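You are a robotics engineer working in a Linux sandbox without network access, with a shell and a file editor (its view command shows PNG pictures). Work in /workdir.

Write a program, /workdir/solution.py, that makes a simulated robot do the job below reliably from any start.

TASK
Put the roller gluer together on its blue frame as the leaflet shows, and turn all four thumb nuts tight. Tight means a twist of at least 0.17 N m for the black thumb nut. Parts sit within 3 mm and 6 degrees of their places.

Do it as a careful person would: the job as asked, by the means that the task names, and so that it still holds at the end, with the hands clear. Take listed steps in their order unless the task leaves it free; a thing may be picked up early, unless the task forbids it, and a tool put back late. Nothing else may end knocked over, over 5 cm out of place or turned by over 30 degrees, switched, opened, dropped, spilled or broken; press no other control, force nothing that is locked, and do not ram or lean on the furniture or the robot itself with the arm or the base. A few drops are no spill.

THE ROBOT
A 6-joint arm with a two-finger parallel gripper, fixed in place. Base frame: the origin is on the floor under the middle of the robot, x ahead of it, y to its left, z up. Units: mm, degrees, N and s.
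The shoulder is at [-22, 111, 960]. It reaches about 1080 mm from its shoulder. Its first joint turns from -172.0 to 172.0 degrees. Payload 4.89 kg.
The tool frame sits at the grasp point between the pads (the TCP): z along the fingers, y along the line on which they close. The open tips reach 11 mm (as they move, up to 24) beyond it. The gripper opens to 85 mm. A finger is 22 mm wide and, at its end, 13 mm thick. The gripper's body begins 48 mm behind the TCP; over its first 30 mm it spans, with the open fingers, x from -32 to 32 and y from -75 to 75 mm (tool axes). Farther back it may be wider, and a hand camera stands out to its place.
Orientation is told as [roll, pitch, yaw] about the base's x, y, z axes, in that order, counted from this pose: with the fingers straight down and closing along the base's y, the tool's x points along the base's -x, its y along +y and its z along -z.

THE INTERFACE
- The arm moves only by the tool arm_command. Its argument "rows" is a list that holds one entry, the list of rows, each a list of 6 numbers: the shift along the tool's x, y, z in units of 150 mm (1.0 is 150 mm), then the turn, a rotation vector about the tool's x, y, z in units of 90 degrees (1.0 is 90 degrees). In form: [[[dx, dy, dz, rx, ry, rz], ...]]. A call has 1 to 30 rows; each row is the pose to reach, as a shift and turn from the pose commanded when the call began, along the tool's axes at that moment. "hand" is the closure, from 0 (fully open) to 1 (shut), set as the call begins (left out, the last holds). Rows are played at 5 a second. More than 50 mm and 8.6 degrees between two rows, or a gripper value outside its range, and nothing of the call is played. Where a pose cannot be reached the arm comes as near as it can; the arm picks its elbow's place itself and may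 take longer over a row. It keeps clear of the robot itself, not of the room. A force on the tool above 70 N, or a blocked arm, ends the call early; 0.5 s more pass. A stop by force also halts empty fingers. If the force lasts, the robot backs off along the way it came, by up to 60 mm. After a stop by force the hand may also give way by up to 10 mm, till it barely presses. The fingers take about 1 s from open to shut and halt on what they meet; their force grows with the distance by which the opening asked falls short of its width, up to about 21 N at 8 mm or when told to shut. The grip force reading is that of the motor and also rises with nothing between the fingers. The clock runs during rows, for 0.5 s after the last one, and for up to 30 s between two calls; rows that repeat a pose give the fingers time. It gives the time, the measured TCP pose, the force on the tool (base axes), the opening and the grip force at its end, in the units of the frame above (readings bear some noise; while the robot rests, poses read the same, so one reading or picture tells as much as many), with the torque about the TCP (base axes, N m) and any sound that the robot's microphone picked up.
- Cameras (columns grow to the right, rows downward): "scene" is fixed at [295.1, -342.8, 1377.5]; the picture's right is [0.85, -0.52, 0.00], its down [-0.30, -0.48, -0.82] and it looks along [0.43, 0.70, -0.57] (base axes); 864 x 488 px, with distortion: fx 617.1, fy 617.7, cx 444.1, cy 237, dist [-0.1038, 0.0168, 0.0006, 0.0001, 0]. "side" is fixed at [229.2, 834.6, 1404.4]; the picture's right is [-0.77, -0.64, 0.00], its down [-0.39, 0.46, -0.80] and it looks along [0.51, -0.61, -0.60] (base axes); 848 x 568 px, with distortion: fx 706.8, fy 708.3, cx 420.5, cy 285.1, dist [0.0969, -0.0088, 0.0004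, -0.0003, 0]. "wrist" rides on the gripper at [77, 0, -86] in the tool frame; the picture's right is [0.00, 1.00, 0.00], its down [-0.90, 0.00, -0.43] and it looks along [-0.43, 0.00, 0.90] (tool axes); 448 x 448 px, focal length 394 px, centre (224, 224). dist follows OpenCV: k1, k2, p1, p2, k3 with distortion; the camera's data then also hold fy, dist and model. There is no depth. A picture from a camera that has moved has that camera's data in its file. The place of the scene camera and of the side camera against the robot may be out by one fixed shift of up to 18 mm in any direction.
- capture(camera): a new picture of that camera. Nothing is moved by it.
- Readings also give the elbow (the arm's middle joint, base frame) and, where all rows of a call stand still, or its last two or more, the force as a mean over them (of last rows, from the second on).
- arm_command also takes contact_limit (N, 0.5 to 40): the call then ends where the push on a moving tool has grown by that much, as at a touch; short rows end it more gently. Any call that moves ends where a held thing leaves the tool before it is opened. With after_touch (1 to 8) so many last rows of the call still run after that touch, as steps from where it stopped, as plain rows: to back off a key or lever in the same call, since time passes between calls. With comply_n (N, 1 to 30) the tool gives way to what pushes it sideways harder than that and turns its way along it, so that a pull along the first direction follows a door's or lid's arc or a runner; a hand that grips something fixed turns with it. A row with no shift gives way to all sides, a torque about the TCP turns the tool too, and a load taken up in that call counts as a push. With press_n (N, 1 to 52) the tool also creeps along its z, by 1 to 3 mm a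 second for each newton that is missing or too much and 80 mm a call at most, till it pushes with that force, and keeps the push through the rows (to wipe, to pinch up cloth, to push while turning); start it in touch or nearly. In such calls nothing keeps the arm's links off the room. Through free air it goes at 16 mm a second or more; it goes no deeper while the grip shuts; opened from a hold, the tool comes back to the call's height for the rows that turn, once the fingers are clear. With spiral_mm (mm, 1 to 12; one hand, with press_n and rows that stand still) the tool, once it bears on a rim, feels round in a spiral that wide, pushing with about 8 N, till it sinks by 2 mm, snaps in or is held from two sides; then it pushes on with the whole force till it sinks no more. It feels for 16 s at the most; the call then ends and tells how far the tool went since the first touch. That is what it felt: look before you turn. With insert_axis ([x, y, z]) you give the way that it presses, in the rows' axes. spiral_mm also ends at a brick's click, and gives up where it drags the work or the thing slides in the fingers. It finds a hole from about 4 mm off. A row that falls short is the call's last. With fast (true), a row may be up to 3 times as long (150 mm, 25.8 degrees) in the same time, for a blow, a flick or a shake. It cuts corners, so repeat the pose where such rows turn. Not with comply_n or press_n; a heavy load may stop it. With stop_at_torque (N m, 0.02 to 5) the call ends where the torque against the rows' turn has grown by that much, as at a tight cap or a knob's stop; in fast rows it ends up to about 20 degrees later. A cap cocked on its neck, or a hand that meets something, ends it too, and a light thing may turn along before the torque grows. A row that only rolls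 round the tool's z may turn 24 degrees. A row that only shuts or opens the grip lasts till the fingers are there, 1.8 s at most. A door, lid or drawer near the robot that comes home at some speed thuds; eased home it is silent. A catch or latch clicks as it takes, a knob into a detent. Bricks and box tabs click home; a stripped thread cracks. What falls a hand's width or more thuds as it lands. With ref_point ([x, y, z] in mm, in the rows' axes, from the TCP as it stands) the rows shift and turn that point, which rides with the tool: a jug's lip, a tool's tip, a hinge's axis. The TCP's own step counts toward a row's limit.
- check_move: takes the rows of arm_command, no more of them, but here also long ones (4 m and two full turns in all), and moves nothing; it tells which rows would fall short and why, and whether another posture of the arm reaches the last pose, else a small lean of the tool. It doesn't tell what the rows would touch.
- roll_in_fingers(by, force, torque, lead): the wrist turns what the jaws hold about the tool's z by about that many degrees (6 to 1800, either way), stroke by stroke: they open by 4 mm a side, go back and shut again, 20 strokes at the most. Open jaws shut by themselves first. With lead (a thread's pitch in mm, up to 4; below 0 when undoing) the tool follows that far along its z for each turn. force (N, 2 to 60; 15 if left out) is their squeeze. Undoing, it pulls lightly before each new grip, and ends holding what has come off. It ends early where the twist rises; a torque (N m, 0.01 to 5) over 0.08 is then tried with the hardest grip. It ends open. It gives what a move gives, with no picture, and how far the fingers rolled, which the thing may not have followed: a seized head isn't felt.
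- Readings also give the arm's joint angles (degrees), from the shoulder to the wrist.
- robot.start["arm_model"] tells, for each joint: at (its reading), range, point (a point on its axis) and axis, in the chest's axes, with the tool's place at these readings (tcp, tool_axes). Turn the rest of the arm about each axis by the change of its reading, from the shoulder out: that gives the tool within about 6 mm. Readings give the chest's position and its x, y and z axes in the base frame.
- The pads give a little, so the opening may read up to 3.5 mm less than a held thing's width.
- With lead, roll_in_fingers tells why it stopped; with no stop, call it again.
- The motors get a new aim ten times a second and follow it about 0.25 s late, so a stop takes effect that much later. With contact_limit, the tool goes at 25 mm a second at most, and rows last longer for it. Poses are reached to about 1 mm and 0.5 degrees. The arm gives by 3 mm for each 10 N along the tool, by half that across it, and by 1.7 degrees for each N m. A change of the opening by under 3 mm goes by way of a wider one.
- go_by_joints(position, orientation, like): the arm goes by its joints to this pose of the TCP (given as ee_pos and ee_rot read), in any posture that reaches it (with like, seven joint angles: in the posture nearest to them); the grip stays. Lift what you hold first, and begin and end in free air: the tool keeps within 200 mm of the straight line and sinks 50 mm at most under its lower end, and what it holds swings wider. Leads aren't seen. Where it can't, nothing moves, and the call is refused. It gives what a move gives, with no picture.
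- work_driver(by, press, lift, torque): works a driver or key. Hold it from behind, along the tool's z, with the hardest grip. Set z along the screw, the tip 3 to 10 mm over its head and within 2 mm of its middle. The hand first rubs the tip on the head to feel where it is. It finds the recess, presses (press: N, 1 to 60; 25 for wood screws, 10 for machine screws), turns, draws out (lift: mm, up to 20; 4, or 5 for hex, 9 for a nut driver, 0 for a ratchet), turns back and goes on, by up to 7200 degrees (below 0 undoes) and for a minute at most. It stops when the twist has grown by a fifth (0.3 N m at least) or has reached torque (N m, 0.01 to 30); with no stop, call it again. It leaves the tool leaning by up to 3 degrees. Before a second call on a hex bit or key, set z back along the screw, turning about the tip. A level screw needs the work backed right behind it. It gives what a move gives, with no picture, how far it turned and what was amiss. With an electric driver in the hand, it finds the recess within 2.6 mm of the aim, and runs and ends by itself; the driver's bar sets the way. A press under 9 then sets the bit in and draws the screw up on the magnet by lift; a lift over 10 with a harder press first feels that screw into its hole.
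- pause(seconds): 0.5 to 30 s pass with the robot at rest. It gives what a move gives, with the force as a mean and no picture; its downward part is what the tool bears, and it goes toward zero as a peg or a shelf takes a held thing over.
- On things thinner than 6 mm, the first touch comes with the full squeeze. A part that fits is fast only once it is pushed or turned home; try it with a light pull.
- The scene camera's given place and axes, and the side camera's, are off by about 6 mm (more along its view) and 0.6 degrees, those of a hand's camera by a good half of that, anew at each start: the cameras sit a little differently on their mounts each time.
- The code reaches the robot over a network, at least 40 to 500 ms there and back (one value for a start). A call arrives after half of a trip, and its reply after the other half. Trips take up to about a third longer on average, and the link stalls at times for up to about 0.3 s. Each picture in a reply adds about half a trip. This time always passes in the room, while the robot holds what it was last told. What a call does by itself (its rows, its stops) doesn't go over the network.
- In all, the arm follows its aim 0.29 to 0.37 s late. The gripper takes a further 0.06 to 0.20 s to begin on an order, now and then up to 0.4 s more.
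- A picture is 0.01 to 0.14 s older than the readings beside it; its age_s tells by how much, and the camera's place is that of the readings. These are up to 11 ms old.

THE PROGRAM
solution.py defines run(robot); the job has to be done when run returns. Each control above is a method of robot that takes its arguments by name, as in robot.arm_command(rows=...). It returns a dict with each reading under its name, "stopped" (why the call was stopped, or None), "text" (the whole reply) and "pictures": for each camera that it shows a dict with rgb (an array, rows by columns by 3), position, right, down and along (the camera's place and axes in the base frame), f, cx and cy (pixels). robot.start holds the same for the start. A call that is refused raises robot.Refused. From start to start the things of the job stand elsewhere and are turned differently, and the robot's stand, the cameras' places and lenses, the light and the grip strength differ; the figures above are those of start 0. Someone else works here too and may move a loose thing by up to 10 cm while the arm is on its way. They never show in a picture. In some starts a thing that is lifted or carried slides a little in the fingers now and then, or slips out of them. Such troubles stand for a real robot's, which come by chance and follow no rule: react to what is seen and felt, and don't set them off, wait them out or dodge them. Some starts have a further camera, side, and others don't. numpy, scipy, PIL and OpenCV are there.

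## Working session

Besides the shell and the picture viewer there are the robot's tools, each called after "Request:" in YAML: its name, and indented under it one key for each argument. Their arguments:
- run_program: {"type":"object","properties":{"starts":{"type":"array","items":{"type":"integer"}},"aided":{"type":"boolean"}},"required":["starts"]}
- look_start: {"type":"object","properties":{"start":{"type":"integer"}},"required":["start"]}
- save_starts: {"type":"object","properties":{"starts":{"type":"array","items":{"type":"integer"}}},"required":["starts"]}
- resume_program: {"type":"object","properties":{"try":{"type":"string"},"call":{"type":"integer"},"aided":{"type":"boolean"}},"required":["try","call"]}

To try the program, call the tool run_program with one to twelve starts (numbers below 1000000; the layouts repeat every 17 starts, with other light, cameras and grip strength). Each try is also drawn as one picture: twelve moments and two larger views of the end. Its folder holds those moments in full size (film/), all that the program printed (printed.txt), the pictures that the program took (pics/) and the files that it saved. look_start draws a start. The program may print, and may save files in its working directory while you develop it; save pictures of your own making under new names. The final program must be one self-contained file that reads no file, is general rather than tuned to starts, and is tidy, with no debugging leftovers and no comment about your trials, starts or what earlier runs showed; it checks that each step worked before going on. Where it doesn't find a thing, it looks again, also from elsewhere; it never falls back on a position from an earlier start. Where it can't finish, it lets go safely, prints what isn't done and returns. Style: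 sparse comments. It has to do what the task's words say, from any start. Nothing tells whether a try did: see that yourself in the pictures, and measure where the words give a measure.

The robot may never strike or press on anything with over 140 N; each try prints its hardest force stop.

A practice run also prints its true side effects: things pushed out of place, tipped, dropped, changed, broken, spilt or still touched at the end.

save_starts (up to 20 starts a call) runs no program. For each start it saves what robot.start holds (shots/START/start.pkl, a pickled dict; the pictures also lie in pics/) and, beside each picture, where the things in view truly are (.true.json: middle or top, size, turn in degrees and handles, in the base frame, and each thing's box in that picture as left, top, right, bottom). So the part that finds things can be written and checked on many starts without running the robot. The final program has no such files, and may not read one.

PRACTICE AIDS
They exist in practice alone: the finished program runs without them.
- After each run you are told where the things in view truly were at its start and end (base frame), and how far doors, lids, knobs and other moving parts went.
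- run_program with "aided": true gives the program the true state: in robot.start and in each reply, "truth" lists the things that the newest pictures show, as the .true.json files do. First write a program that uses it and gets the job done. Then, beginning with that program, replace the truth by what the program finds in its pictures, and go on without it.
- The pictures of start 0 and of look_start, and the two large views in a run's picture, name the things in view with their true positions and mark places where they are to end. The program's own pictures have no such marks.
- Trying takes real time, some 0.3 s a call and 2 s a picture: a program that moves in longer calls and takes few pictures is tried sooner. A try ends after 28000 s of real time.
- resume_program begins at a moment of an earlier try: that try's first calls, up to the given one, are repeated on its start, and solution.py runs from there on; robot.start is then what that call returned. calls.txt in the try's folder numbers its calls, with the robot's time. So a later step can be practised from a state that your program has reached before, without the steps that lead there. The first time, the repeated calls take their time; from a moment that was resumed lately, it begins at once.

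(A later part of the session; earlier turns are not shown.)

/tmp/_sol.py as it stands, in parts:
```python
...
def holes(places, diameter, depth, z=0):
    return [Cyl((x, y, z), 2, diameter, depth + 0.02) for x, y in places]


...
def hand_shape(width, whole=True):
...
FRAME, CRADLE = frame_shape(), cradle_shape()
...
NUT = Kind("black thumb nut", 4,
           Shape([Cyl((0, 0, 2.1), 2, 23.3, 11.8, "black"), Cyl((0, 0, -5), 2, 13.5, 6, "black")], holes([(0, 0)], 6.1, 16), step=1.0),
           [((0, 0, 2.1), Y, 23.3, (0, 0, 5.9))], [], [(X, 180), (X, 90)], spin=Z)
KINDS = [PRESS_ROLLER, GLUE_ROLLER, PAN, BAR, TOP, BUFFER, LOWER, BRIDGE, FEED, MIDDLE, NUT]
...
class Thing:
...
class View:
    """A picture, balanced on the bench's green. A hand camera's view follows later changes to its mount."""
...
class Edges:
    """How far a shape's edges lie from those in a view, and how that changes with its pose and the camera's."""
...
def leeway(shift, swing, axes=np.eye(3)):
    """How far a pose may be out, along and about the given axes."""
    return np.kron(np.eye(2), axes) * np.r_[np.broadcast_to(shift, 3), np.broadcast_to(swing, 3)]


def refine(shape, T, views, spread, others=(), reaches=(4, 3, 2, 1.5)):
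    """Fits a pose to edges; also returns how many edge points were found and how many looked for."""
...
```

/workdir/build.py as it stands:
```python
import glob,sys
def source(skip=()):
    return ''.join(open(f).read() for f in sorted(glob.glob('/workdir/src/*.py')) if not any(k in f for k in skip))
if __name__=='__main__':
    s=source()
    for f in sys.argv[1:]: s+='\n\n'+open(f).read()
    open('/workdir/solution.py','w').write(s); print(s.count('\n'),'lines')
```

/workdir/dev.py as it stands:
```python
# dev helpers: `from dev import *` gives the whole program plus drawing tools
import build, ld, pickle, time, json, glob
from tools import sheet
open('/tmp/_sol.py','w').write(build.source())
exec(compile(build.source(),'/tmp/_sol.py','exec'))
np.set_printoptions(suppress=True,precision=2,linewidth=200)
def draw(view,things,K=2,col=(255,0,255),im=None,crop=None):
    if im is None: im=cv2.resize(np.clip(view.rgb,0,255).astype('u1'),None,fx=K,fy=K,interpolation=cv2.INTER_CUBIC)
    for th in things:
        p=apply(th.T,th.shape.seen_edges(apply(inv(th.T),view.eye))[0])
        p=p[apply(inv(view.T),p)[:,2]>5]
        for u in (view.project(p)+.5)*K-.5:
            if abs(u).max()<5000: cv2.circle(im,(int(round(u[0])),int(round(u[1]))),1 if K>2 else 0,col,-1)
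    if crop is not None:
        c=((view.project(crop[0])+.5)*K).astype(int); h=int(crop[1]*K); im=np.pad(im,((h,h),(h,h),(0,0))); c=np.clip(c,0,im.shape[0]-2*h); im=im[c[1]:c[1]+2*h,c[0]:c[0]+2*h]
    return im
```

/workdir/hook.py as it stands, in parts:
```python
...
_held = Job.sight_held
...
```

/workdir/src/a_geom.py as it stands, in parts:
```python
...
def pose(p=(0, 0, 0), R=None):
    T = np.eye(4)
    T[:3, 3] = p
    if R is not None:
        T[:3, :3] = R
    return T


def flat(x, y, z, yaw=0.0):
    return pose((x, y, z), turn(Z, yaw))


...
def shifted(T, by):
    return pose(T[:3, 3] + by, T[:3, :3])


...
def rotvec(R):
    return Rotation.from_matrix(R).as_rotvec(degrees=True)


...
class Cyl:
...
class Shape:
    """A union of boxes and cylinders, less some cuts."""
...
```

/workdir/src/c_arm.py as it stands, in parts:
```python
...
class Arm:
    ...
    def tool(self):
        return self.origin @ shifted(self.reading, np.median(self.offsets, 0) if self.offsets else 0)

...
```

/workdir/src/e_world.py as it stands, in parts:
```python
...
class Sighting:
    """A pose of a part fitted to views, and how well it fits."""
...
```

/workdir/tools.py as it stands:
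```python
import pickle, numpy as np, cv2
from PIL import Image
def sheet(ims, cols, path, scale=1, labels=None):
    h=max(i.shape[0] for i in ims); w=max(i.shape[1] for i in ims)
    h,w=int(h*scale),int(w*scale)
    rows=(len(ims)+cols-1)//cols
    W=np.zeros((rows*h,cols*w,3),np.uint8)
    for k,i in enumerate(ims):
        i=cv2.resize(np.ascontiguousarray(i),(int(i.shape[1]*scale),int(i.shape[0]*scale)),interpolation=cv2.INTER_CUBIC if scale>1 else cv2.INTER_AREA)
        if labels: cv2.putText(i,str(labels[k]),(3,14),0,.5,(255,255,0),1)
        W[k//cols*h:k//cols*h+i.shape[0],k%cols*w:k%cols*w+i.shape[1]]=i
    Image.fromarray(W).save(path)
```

```bash
cd /workdir && cut -c1-330 runs/017_start1/log.txt; tail -24 runs/017_start1/calls.txt
```

```text
[21 67s] survey 20 missing [] mount [ 78.61  -0.03 -87.03] origin [575.49 155.38 740.19]
[21 67s] accept <step cream feed plate [  9. -87.  64.]> <cream feed plate [103.5 179.2   5. ]>
[21 67s]   = accept False
[21 83s] take <cream feed plate [103.5 179.2   5. ]> <plan c54 w58/71 G[  0. -24.  17.] t5> <step cream feed plate [  9. -87.  64.]> .
[23 99s]    follow [11] cream feed plate True (0.65 0.99 0.77 sh1.0) d [-0.33 -0.26 -0.  ] [ 0. -0.  0.]
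[24 102s]       play True to [106.6  202.26  22.26] err [ 0.01 -0.95  0.22] 0.18 f [ 0.  -0.6  0.1]
[25 103s]   = take True
[25 103s] insert <step cream feed plate [  9. -87.  64.]>
[25 103s] lay_down
[28 113s]       play False to [230.21 256.12  14.47] err [0.89 0.1  8.22] 0.23 f [ 0.1 -0.8  1.4]
[29 114s] accept <step cream feed plate [  9. -87.  64.]> <cream feed plate [208.8 260.1   5. ]>
[29 114s]   = accept False
[29 117s] take <cream feed plate [208.8 260.1   5. ]> <plan c7 w58/71 G[ 0.  0. 16.] t0> <step cream feed plate [  9. -87.  64.]> .
[32 125s]    follow [12] cream feed plate True (0.62 1.00 0.81 sh1.0) d [ 0.15 -0.08  0.  ] [ 0.  0. -0.]
[33 127s]       play True to [208.97 259.99  21.32] err [0.65 0.65 0.08] 0.26 f [-1.   1.  -0.2]
[34 129s]   = take True
[34 129s] insert <step cream feed plate [  9. -87.  64.]>
[37 137s]    held 13 True (0.85 1.00 0.97 sh1.0) (0.86 1.00 0.97 sh1.0) d [-0.3  0.2 -0. ] [ 0. -0. -0.] w 58.1 frame [ 0.05 -0.01 -0.01] 176 577
[37 137s] lower <step cream feed plate [  9. -87.  64.]> . 0
[38 139s]       play True to [  9.2  -87.66 111.39] err [-0.3   0.44 -0.78] 0.13 f [-0.2  0.  -0.6]
[39 140s]       play True to [  9.2  -87.66 111.39] err [-0.2  -0.56  0.42] 0.28 f [ 0.8 -0.2 -1. ]
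[40 141s]       play True to [  9.2  -87.66 111.39] err [-0.4   0.24 -0.38] 0.12 f [-0.6 -0.2 -0.3]
[41 142s]       play True to [  9.2  -87.66 111.39] err [-0.3  -0.06  0.02] 0.29 f [-0.1  0.  -0.3]
[42 145s]       play False to [  9.2  -87.66  77.89] err [ 0.79 -0.01  2.32] 0.29 f [-0.8 -0.1  0.1]
[42 145s]   = lower True
[42 145s]       at [ 0.84  0.03 -0.18] shift [ 0.05 -0.02 -0.  ]
[43 146s] inspect <step cream feed plate [  9. -87.  64.]> <cream feed plate [  9. -87.  64.]>
[46 149s]    follow [14] cream feed plate True (0.86 1.00 0.98 sh1.0) d [ 0.61 -0.26  0.11] [-0.1 -0.1  0.1]
[46 149s] accept <step cream feed plate [  9. -87.  64.]> <cream feed plate [  9.6 -87.3  64.1]>
[46 149s]   = accept True
[46 149s]   = inspect True
[46 149s] accept <step purple guide bar [ 26.  -95.5  76. ]> <purple guide bar [-179.3   76.9    7. ]>
[46 149s]   = accept False
[46 154s] take <purple guide bar [-179.3   76.9    7. ]> <plan c0 w18/31 G[ 0.  0. 21.] t0> <step purple guide bar [ 26.  -95.5  76. ]> .
[48 158s]    follow [15] purple guide bar True (0.89 0.99 0.70 sh1.0) d [-0.09  0.35  0.  ] [ 0.  -0.  -0.1]
[49 160s]       play True to [-179.41   77.28   27.5 ] err [ 0.63  0.31 -0.37] 0.23 f [-0.3 -0.2 -0.3]
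[50 161s]   = take True
[50 161s] insert <step purple guide bar [ 26.  -95.5  76. ]>
[53 168s]    held 16 True (0.89 0.93 0.98 sh1.0) (0.89 0.93 0.91 sh1.0) d [-0.1   0.31 -0.  ] [ 0. -0.  0.] w 18.0 frame [-0.11 -0.02 -0.01] 178 276
[53 168s] lower <step purple guide bar [ 26.  -95.5  76. ]> . 0
[54 169s]       play True to [ 26.27 -94.99 117.23] err [-0.41  0.16  0.35] 0.09 f [-0.2  1.   0.1]
[55 170s]       play True to [ 26.27 -94.99 117.23] err [0.49 0.46 0.05] 0.07 f [-0.5  0.8  0. ]
[56 172s]       play True to [ 26.27 -94.99 117.23] err [-0.61 -0.14 -0.45] 0.17 f [ 0.4  0.3 -0.3]
[57 173s]       play True to [ 26.27 -94.99 117.23] err [-0.51 -0.54  0.55] 0.25 f [-0.  -0.2 -0.7]
[58 174s]       play False to [ 26.27 -94.99  93.73] err [-0.02  0.69  2.25] 0.25 f [0.2 0.4 0.6]
[58 174s]   = lower True
[58 174s]       at [-0.04  0.67 -0.25] shift [-0.07 -0.04 -0.  ]
[59 175s] inspect <step purple guide bar [ 26.  -95.5  76. ]> <purple guide bar [ 26.  -95.5  76. ]>
[62 179s]    follow [17] purple guide bar True (0.91 0.95 0.99 sh1.0) d [ 0.21  0.07 -0.87] [ 1.7  0.4 -0.6]
[62 179s] accept <step purple guide bar [ 26.  -95.5  76. ]> <purple guide bar [ 26.2 -95.4  75.1]>
[62 179s]   = accept True
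[62 179s]   = inspect True
[62 181s] take <black thumb nut [175.9 -27.6   8. ]> <plan c0 w23/36 G[ 0.  0. 21.] t0> <step black thumb nut [ 26. -68.  91.]> .
[64 184s]    follow [18] black thumb nut True (0.87 0.96 0.99 sh1.0) d [ 0.65  0.31 -0.  ] [-0.  0. -0.]
[65 186s]       play True to [176.53 -27.26  29.25] err [-0.19  0.47 -0.97] 0.17 f [-0.3  0.5  0.4]
[66 188s]   = take True
[66 188s] insert <step black thumb nut [ 26. -68.  91.]>
[69 193s]    held 19 True (0.66 0.89 0.99 sh1.0) d [-1.03  0.18  2.16] [ 0.   2.5 -0. ] w 23.8 frame [-0.22 -0.06 -0.  ] 289 398
[69 193s] lower <step black thumb nut [ 26. -68.  91.]> . 0
[70 194s]       play True to [ 25.91 -69.68 120.48] err [-0.14  0.35  0.79] 0.17 f [-0.1  0.  -0.2]
[71 195s]       play True to [ 25.91 -69.68 120.48] err [-0.04  0.05 -0.61] 0.30 f [-0.3 -0.3  0.2]
[72 197s]       play False to [ 25.91 -69.68 110.98] err [-0.14  0.95  5.49] 0.30 f [0.3 0.1 0.7]
[72 197s]   = lower True
[72 197s]       at [-0.12  1.04  2.99] shift [-0.23  0.02 -0.  ]
[73 198s] start nut [-0.27  1.06  2.99] tcp [ 25.77 -68.72 116.47] roll 0 f [-1.6 -0.8  0.4] w 23.1 tq [-0.11, -0.05, -0.03]
[74 199s] press nut [-0.3  1.   3. ] tcp [ 25.77 -68.82 116.47] roll 0 f [-0.9 -0.9  5.1] w 23.1 tq [-0.11, 0.04, -0.06]
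[75 200s] p nut [-0.3  1.   2.9] tcp [ 25.77 -68.82 116.37] roll 0 f [ 0.  -1.   4.9] w 23.1 tq [-0.13, -0.09, 0.02]
[77 224s]    roll_in_fingers {'by': 360, 'force': 15, 'torque': 0.25, 'lead': 1.0} -> mean force: [-0.08, 0.33, -0.17] | fingers rolled: 360.0 | strokes: 4
[77 224s] roll nut [-0.42  0.91  1.62] tcp [ 25.78 -68.91 115.09] roll -1 f [-0.8  0.8  0.4] w 34.9 tq [0.0, 0.0, 0.01]
[78 226s]    seen [0.01 0.03 3.41] 0.7133333333333334 0.834812365176995
[78 226s] clock: 206.7
ee_pos: [506.1, 129.2, 855.1]
ee_rot: [0.0, -2.8, 0.4]
contact_force: [0.8, 0.8, 0.4]
mean force: [-0.08, 0.33, -0.17]
ft_torque: [0.0, 0.0, 0.01]
grip_width: 34.9
grasp_force: 0.0
joint angles: [-0.7, 9.1, 0.0, 128.1, 140.0, 90.0, -1.0]
elbow: [125.3, 6.0, 1378.8]
chest position: [0.1, 0.1, 959.8]
chest axes: [[1.0, 0.0, 0.0], [0.0, 1.0, 0.0], [0.0, 0.0, 1.0]]
fingers rolled: 360.0
strokes: 4
[79 256s]    roll_in_fingers {'by': 360, 'force': 15, 'torque': 0.25, 'lead': 1.0} -> mean force: [0.01, 0.16, 0.1] | fingers rolled: 360.0 | strokes: 4
[79 256s] roll nut [-0.37  0.84  0.31] tcp [ 26.   -69.1  113.76] roll -1 f [-0.3 -0.1  0.2] w 34.9 tq [-0.03, 0.01, -0.01]
[80 258s]    seen [-0.07  0.03  2.57] 0.6866666666666666 0.8485148593384267
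[81 286s]    roll_in_fingers {'by': 360, 'force': 15, 'torque': 0.25, 'lead': 1.0} -> mean force: [0.01, 0.01, -0.05] | fingers rolled: 360.0 | strokes: 4
[81 286s] roll nut [-0.19  1.15 -0.46] tcp [ 26.3  -68.91 112.99] roll -2 f [ 0.2 -0.5 -0.8] w 34.9 tq [0.0, -0.01, -0.03]
[82 287s]    seen [-0.16  0.05  1.76] 0.6711409395973155 0.8293796884424314
[83 319s]    roll_in_fingers {'by': 360, 'force': 15, 'torque': 0.25, 'lead': 1.0} -> mean force: [-0.09, -0.09, -0.21] | fingers rolled: 360.0 | strokes: 4
[83 319s] roll nut [-0.08  1.2  -1.78] tcp [ 26.5  -68.82 111.67] roll -2 f [-0.2 -1.  -0. ] w 34.9 tq [-0.03, 0.02, 0.0]
[84 320s]    seen [-0.11  0.04  0.67] 0.6778523489932886 0.8492047222023955
[85 348s]    roll_in_fingers {'by': 360, 'force': 15, 'torque': 0.25, 'lead': 1.0} -> mean force: [0.05, 0.07, 0.09] | fingers rolled: 360.0 | strokes: 4
[85 348s] roll nut [-0.57  0.94 -2.57] tcp [ 26.18 -69.11 110.86] roll -3 f [ 1.  -0.6  0.2] w 35.2 tq [0.01, 0.08, 0.0]
[86 350s]    seen [-0.19  0.    0.02] 0.6733333333333333 0.8171437118945952
[87 369s]    roll_in_fingers {'by': 360, 'force': 15, 'torque': 0.25, 'lead': 1.0} -> mean force: [0.45, 0.09, 0.12] | fingers rolled: 100.0 | strokes: 3 | stopped: the twist at the wrist rose to the torque asked for
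[87 369s] roll nut [ 0.36  1.08 -2.4 ] tcp [ 26.4  -68.8  111.06] roll 44 f [0.2 0.1 0.5] w 34.7 tq [-0.02, 0.04, -0.01]
[88 370s]    seen [-0.13  0.09  0.2 ] 0.5666666666666667 0.7256022002628053
[89 380s]    roll_in_fingers {'by': 360, 'force': 15, 'torque': 0.25, 'lead': 1.0} -> mean force: [-0.33, 0.21, -0.11] | fingers rolled: 0.0 | strokes: 2 | stopped: the twist at the wrist rose to the torque asked for
[89 380s] roll nut [ 0.72  1.11 -2.23] tcp [ 26.4  -68.39 111.26] roll 46 f [ 0.3 -0.1 -0.1] w 35.9 tq [-0.01, -0.02, -0.02]
[90 382s]    seen [-0.12 -0.04  1.08] 0.5466666666666666 0.7177010877071912
[90 382s]   !! insert Unfinished x
[90 382s] END done 2
67 166.3 s arm_command
68 168.8 s arm_command
69 168.9 s capture
70 170.8 s arm_command
71 172.2 s arm_command
72 173.4 s arm_command
73 174.4 s pause
74 175.8 s arm_command
75 176.8 s pause
76 176.9 s capture
77 206.7 s roll_in_fingers
78 206.7 s capture
79 237.3 s roll_in_fingers
80 237.3 s capture
81 267.5 s roll_in_fingers
82 267.6 s capture
83 298.1 s roll_in_fingers
84 298.2 s capture
85 328.6 s roll_in_fingers
86 328.6 s capture
87 345.3 s roll_in_fingers
88 345.4 s capture
89 358.1 s roll_in_fingers
90 358.2 s capture
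```

```bash
cd /workdir && for d in runs/011_start* runs/012_start*; do echo $d $(stat -c %y $d/shots.pkl $d/calls.txt $d/film.png| cut -c12-19); done; python - <<'EOF'
from dev import *
from PIL import Image
ims=[np.array(Image.open(f'runs/017_start1/o{n:03d}.jpg'))[380:760,250:650] for n in (19,21,25,27)]
ims+=[np.array(Image.open(f'runs/015_start1/o054.jpg'))[380:760,250:650]]
d=pickle.load(open('runs/017_start1/v019_held.pkl','rb'))
ims+=[cv2.resize(np.clip(d['rgb'].astype('f4')*2,0,255).astype('u1')[230:325,175:275],None,fx=4,fy=4,interpolation=cv2.INTER_CUBIC)]
sheet(ims,3,'/tmp/a.png')
EOF
```

```text
runs/011_start1 08:50:47 00:00:00 00:00:00
runs/011_start2 08:51:10 00:00:00 00:00:00
runs/011_start3 08:51:10 00:00:00 00:00:00
runs/011_start4 08:51:10 00:00:00 00:00:00
runs/011_start5 08:51:34 00:00:00 00:00:00
runs/011_start6 08:50:47 00:00:00 00:00:00
runs/011_start7 08:50:47 00:00:00 00:00:00
runs/011_start8 08:51:08 00:00:00 00:00:00
runs/011_start9 08:50:50 00:00:00 00:00:00
runs/012_start0 08:54:38 00:00:00 00:00:00
runs/012_start10 08:54:15 00:00:00 00:00:00
runs/012_start11 08:54:14 00:00:00 00:00:00
runs/012_start12 08:54:36 00:00:00 00:00:00
runs/012_start13 08:54:12 00:00:00 00:00:00
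runs/012_start14 08:54:40 00:00:00 00:00:00
runs/012_start15 08:54:39 00:00:00 00:00:00
runs/012_start16 08:54:18 00:00:00 00:00:00
```

View /tmp/a.png

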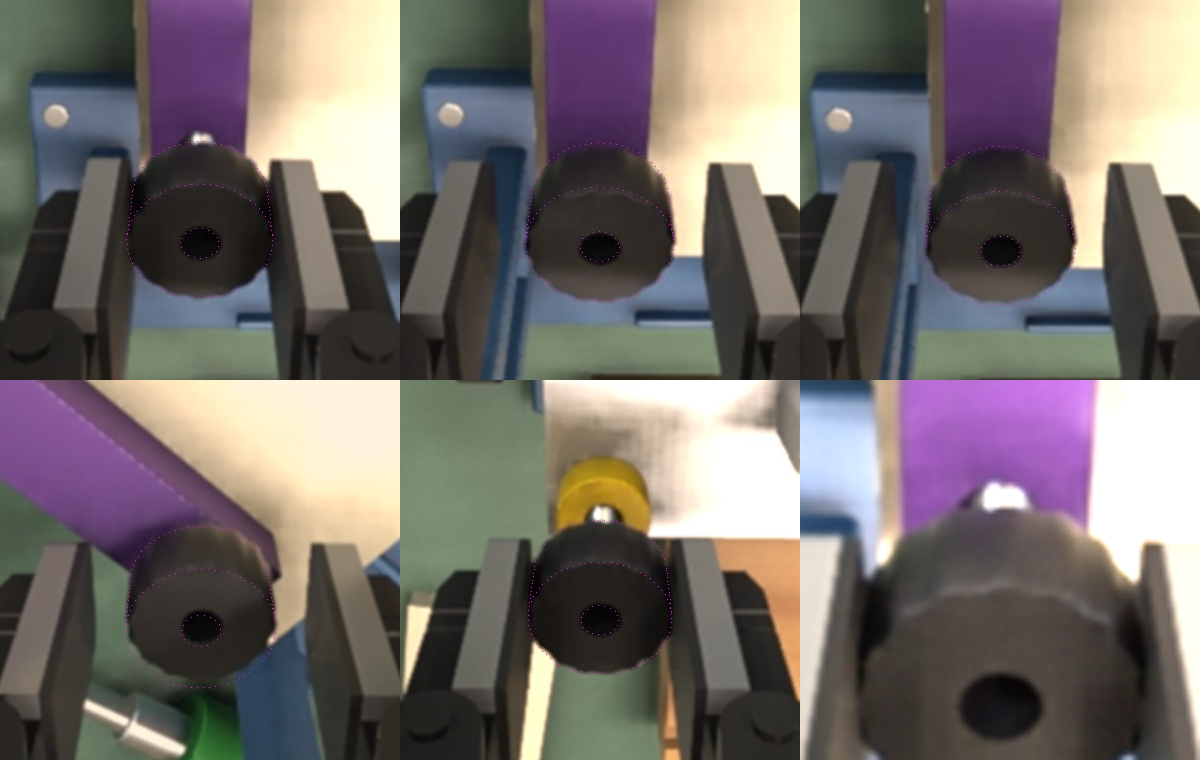

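```bash
cd /workdir && cat >> dev.py <<'EOF'
KN={k.name:k for k in KINDS}
def load_view(path):
    d=pickle.load(open(path,'rb')); v=View.__new__(View)
    v.rgb=d['rgb'].astype('f4'); v.f=np.array([394.2,394.2]); v.centre=np.array([223.5,223.5]); v.size=np.array([448,448])
    v.tool,v.mount,v.fingers=d['tool'],d['mount'],hand_shape(round(d['width']),False)
    th=[Thing(FRAME if i==0 else KN[n].shape if n else CRADLE,T,KN.get(n)) for i,(n,T,f) in enumerate(d['things'])]
    for t,(n,T,f) in zip(th,d['things']): t.fitted=f
    return v,th,d
EOF
cat > t11.py <<'EOF'
from dev import *
import sys
for f in sorted(sum((glob.glob(f'runs/{a}/v*_held.pkl') for a in sys.argv[1:]),[])):
    v,th,d=load_view(f); h=th[d['held']]; k=h.kind; others=[t for t in th if t is not h]; T=v.tool@d['hold']; ax=v.tool[:3,:3]
    a=Sighting(k,T,[v],leeway((2,.3,2),(.3,2,.3),ax),others); b=Sighting(k,T,[v],leeway((1,1,0),0),others)
    print(f[5:19],k.name[:14].ljust(14),'free',(a.T-T)[:3,3]@ax,(rotvec(a.T[:3,:3]@T[:3,:3].T)@ax).round(1),f'{a.edges:.2f} {a.colour:.2f}','| still',(b.T-T)[:3,3]@ax,f'{b.edges:.2f} {b.colour:.2f}')
EOF
OMP_NUM_THREADS=1 python t11.py '014*' '015*' '017*'
```

```text
014_start0/v01 brass lower be free [-1.27  0.11  2.43] [ 0.  -1.2  0.1] 0.52 0.69 | still [-0.05  0.18 -0.  ] 0.51 0.64
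014_start0/v01 brass lower be free [-0.06 -0.01  0.07] [ 0.1 -0.  -0. ] 0.90 0.89 | still [-0.01 -0.01 -0.  ] 0.90 0.89
014_start0/v01 brass lower be free [ 0.05  0.01 -0.13] [ 0.  -0.1  0. ] 0.87 0.91 | still [-0.01  0.02 -0.  ] 0.88 0.89
014_start0/v02 brass lower be free [ 0.04 -0.01 -0.07] [ 0. -0.  0.] 0.89 0.90 | still [-0.   -0.01 -0.  ] 0.87 0.90
015_start1/v01 orange glue pa free [-0.67  0.01  0.38] [ 0.1  0.2 -0.1] 0.72 0.84 | still [-0.26  0.36  0.  ] 0.77 0.84
015_start1/v01 orange glue pa free [-0.91  0.24  1.14] [-0.2 -1.6  0. ] 0.78 0.83 | still [-0.06  0.11  0.  ] 0.69 0.91
015_start1/v01 orange glue pa free [ 0.43  0.09 -0.69] [ 0.2  1.7 -0.2] 0.75 0.85 | still [ 0.04  0.44 -0.  ] 0.77 0.76
015_start1/v01 orange glue pa free [-1.4  -0.09  1.09] [ 0.  -0.7  0. ] 0.75 0.88 | still [-0.3  -0.47  0.  ] 0.64 0.90
015_start1/v01 brass lower be free [-0.82  0.25  0.85] [ 0.  -1.3  0. ] 0.83 0.86 | still [ 0.02  0.31 -0.  ] 0.83 0.86
015_start1/v02 brass lower be free [-1.09  0.32  1.28] [ 0.  -1.5 -0. ] 0.92 0.91 | still [0.1  0.41 0.  ] 0.94 0.88
015_start1/v02 brass glue rol free [-0.16  0.29 -0.91] [-0.  -0.   0.1] 0.91 0.84 | still [-0.8   0.33  0.  ] 0.83 0.81
015_start1/v02 white middle b free [-0.09  0.29  0.64] [ 0.2 -0.6 -0. ] 0.91 0.55 | still [0.57 0.32 0.01] 0.85 0.60
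015_start1/v03 white middle b free [-0.04  0.4  -0.21] [ 0.2 -0.8  0. ] 0.91 0.65 | still [-0.06  0.43 -0.  ] 0.91 0.67
015_start1/v03 green press ro free [-0.05  0.11  0.22] [ 0.2 -0.  -0.1] 0.97 0.74 | still [ 0.12  0.15 -0.  ] 0.92 0.75
015_start1/v03 red top bearin free [-0.47  0.27  0.51] [ 0.  -1.1 -0. ] 0.86 0.82 | still [ 0.07  0.3  -0.  ] 0.86 0.86
015_start1/v04 red top bearin free [-0.87  0.23  1.17] [ 0.  -1.4 -0.1] 0.88 0.78 | still [0.01 0.25 0.  ] 0.89 0.85
015_start1/v04 silver bridge  free [ 0.05  0.23 -0.43] [-0.2 -0.1 -0.1] 0.92 0.84 | still [-0.    0.24 -0.  ] 0.94 0.81
015_start1/v04 yellow rubber  free [-1.54  0.19  0.46] [-0.1 -2.8 -0. ] 0.96 0.83 | still [-1.23  0.31 -0.  ] 0.93 0.82
015_start1/v05 yellow rubber  free [-1.17  0.24  0.42] [ 0.  -3.2  0. ] 0.93 0.64 | still [-0.94  0.27  0.  ] 0.88 0.63
015_start1/v05 black thumb nu free [-1.75  0.24  2.58] [ 0.   2.7 -0. ] 0.89 0.68 | still [-0.16  0.33 -0.  ] 0.68 0.64
017_start1/v01 cream feed pla free [-0.23  0.24 -0.15] [ 0.1 -0.1 -0.2] 1.00 0.85 | still [-0.3  0.2 -0. ] 1.00 0.86
017_start1/v01 purple guide b free [-0.57  0.28  0.76] [ 0.  -0.6  0.2] 0.93 0.89 | still [-0.1   0.28 -0.  ] 0.90 0.89
017_start1/v01 black thumb nu free [-1.03  0.18  2.16] [ 0.   2.5 -0. ] 0.89 0.66 | still [0.15 0.27 0.  ] 0.68 0.57
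```

```bash
cd /workdir && ls runs/015_start1/v*_held.pkl | tail -4; cat > /tmp/x.py <<'EOF'
from dev import *
ims=[]
for f in sorted(glob.glob('runs/015_start1/v*_held.pkl'))[-3:]:
    v,th,d=load_view(f); h=th[d['held']]; T=v.tool@d['hold']@pose((0,0,0))
    T=v.tool@shifted(d['hold'],(0,.27,0))
    if h.kind is NUT: v.rgb=v.rgb*2.2
    ims+=[draw(v,[Thing(h.shape,T)],K=5,crop=(T[:3,3],45))]
sheet(ims,3,'/tmp/a.png')
EOF
PYTHONPATH=. python /tmp/x.py
```

```text
runs/015_start1/v045_held.pkl
runs/015_start1/v048_held.pkl
runs/015_start1/v051_held.pkl
runs/015_start1/v054_held.pklTraceback (most recent call last):
  File "/tmp/x.py", line 1, in <module>
    from dev import *
  File "/workdir/dev.py", line 3, in <module>
    from tools import sheet
  File "/workdir/tools.py", line 1, in <module>
    import pickle, numpy as np, cv2
ModuleNotFoundError: No module named 'cv2'
```

View /tmp/a.png

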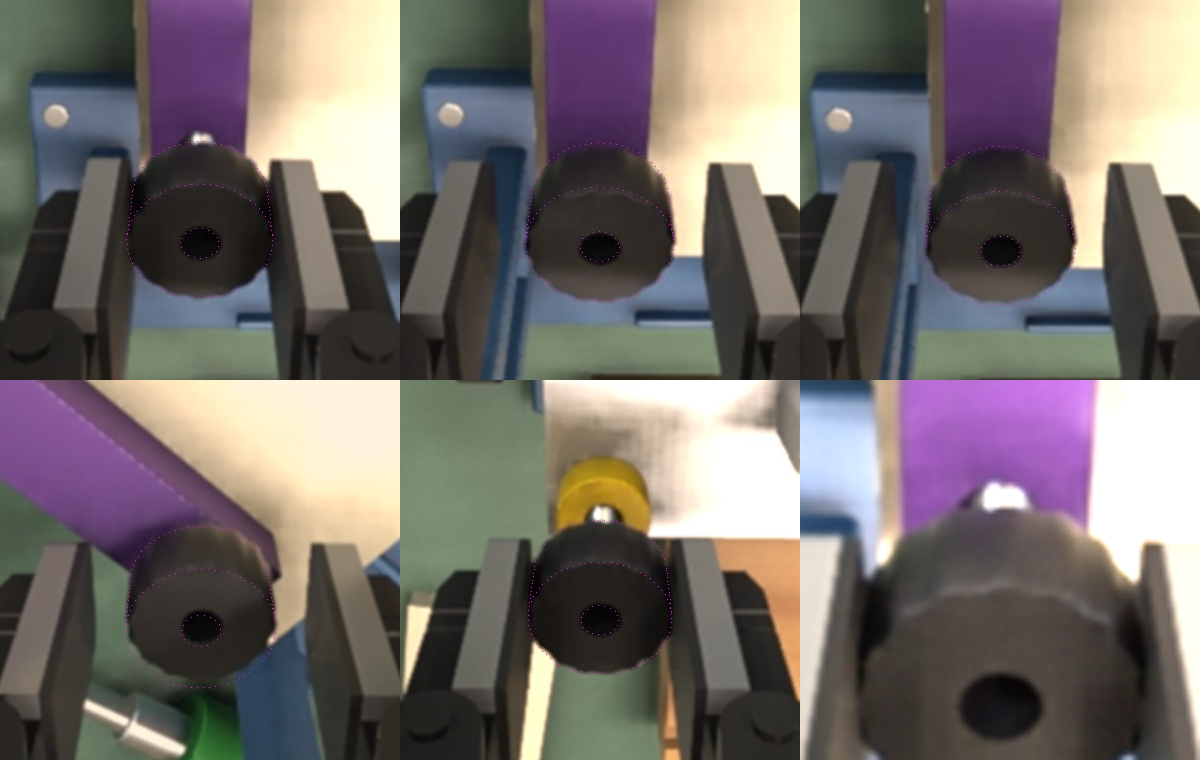

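```bash
cd /workdir && cp /tmp/x.py x.py && rm /tmp/a.png && python x.py
```

```text
(no output)
```

View /tmp/a.png

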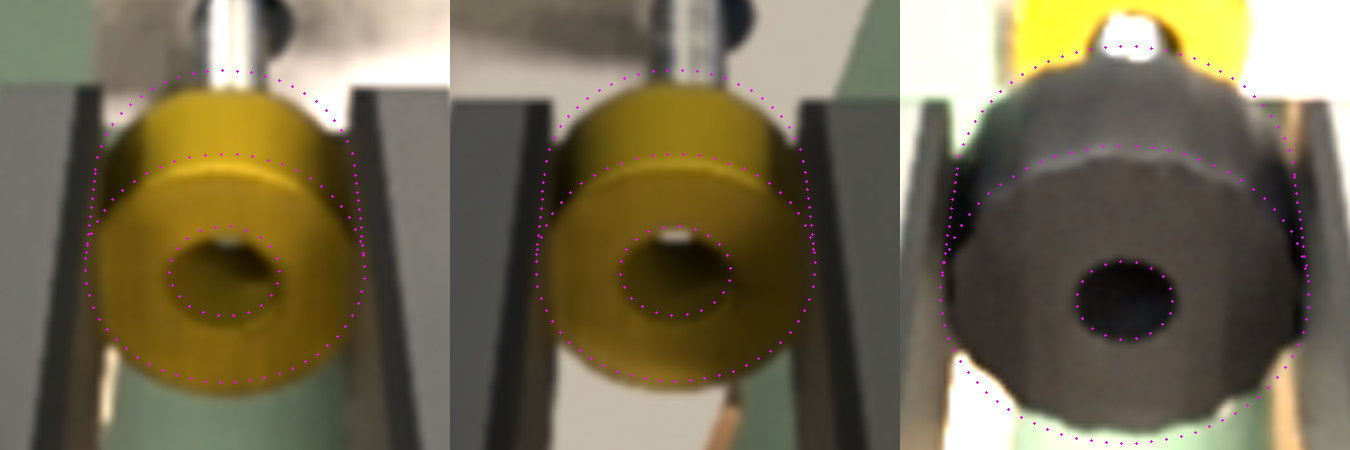

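```bash
cd /workdir && cat > x.py <<'EOF'
from dev import *
data=[]
for f in ['runs/015_start1/v054_held.pkl','runs/017_start1/v019_held.pkl']:
    v,th,d=load_view(f); h=th[d['held']]; data.append((v,v.tool@d['hold'],[t for t in th if t is not h],leeway((1,1,0),0)))
for f in ['runs/015_start1/v053_follow.pkl','runs/017_start1/v018_follow.pkl']:
    v,th,d=load_view(f); h=th[d['index']]; data.append((v,h.T,[t for t in th if t is not h],leeway((1,1,0),0)))
for n in (22,23,24,25):
    v,th,d=load_view(f'runs/017_start1/v0{n}_nut.pkl'); h=th[d['held']]; data.append((v,flat(26,-68,91+(25-n)*.85),[t for t in th if t is not h],leeway((.2,.2,2),0)))
def ev(D,H,top,hole,pr=False):
    s=Shape([Cyl((0,0,top-H/2),2,D,H,'black'),Cyl((0,0,-5),2,13.5,6,'black')],holes([(0,0)],hole,17),step=1.0)
    c=[]
    for v,T,o,sp in data:
        T2,a,b=refine(s,T,[v],sp,o); e=Edges(v,s,T2,2,o); c.append((e.weight*np.log1p((e.off/.5)**2)).sum()/e.weight.sum())
        if pr:
            T3=refine(s,T,[v],leeway((2,.3,2),(.3,2,.3),v.tool[:3,:3]),o)[0]
            print((T2-T)[:3,3]@v.tool[:3,:3],round(a/b,2),'free',(T3-T)[:3,3]@v.tool[:3,:3],rotvec(T3[:3,:3]@T[:3,:3].T).round(1))
    return np.mean(c)
p=np.array([23.3,11.8,8,6.1]); best=ev(*p)
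for st in (.4,.2,.1):
    for it in range(2):
      for i in range(4):
        for sg in (-1,1):
            q=p.copy(); q[i]+=sg*st; c=ev(*q)
            if c<best: best,p=c,q; break
    print(p,best)
ev(*p,True)
EOF
OMP_NUM_THREADS=1 python x.py
```

```text
[23.7 12.2  8.   6.1] 0.7090895958149126
[23.7 12.2  8.   6.1] 0.7090895958149126
[23.6 12.3  8.1  6.1] 0.695684688899455
[-0.94  0.25  0.  ] 0.68 free [-3.13  0.23  4.4 ] [-2.6 -0.  -0. ]
[-0.6   0.28  0.  ] 0.7 free [-2.24  0.17  3.75] [-2.5 -0.   0. ]
[-0.94  0.65  0.  ] 0.82 free [-1.38  0.33  1.94] [-1.5 -0.2  0. ]
[-1.05 -0.39  0.  ] 0.8 free [-1.96 -0.24  2.99] [-0.9  0.5 -0. ]
[0.05 0.14 0.38] 0.59 free [0.23 0.16 0.2 ] [ 0.4 -0.  -0. ]
[0.02 0.24 0.34] 0.58 free [-0.08  0.25  0.44] [ 0.5 -0.  -0. ]
[0.   0.16 0.59] 0.56 free [-0.2   0.16  0.84] [ 0.9 -0.  -0. ]
[0.05 0.22 0.96] 0.59 free [-0.39  0.21  1.38] [-0.1 -0.   0. ]
```

```bash
cd /workdir && python - <<'EOF'
s=open('x.py').read()
s=s[:s.index('p=np.array([23.3')]+'''
data=data[:4]
for p in ((22.8,11.8,8,6.1),(22.8,11.2,8,6.1),(22.5,11.5,8,6.3),(22.8,11.5,7.8,6.3)):
    print(p,ev(*p,True))
'''
open('x.py','w').write(s)
EOF
OMP_NUM_THREADS=1 python x.py
```

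```text
[ 0.41  0.29 -0.  ] 0.77 free [-0.91  0.2   1.47] [-2.2 -0.  -0. ]
[0.74 0.19 0.  ] 0.78 free [-0.    0.15  0.79] [-2.1  0.   0. ]
[-0.34  0.14  0.  ] 0.9 free [-0.21  0.13  0.03] [-1.3 -0.2  0. ]
[-0.47 -0.22  0.  ] 0.98 free [-0.67 -0.21  0.7 ] [-1.   0.6 -0. ]
(22.8, 11.8, 8, 6.1) 0.8007889725263895
[ 0.4   0.25 -0.  ] 0.84 free [-0.04  0.2   0.52] [-2.8 -0.  -0. ]
[0.77 0.22 0.  ] 0.84 free [0.68 0.19 0.06] [-2.3 -0.   0. ]
[-0.28  0.11  0.  ] 0.9 free [-0.08  0.12 -0.12] [-1.5 -0.3  0. ]
[-0.33 -0.19  0.  ] 0.97 free [-0.32 -0.22  0.22] [-1.6  0.9 -0. ]
(22.8, 11.2, 8, 6.1) 0.7183758081045877
[ 0.31  0.18 -0.  ] 0.8 free [0.13 0.19 0.17] [-2.2 -0.  -0. ]
[0.64 0.13 0.  ] 0.83 free [ 0.87  0.14 -0.33] [-2.  0.  0.]
[-0.36  0.2   0.  ] 0.92 free [ 0.37  0.14 -1.24] [-1.1 -0.2  0. ]
[-0.34 -0.14  0.  ] 0.94 free [ 0.06 -0.19 -0.73] [-1.1  0.6 -0. ]
(22.5, 11.5, 8, 6.3) 0.7896293692419957
[ 0.22  0.24 -0.  ] 0.82 free [-0.45  0.18  0.76] [-2.6 -0.  -0. ]
[0.58 0.19 0.  ] 0.79 free [0.36 0.16 0.19] [-2.3  0.   0. ]
[-0.39  0.11 -0.  ] 0.89 free [-0.19  0.12 -0.15] [-1.4 -0.2  0. ]
[-0.49 -0.19  0.  ] 0.97 free [-0.54 -0.2   0.35] [-1.2  0.7 -0. ]
(22.8, 11.5, 7.8, 6.3) 0.756948500886673
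```

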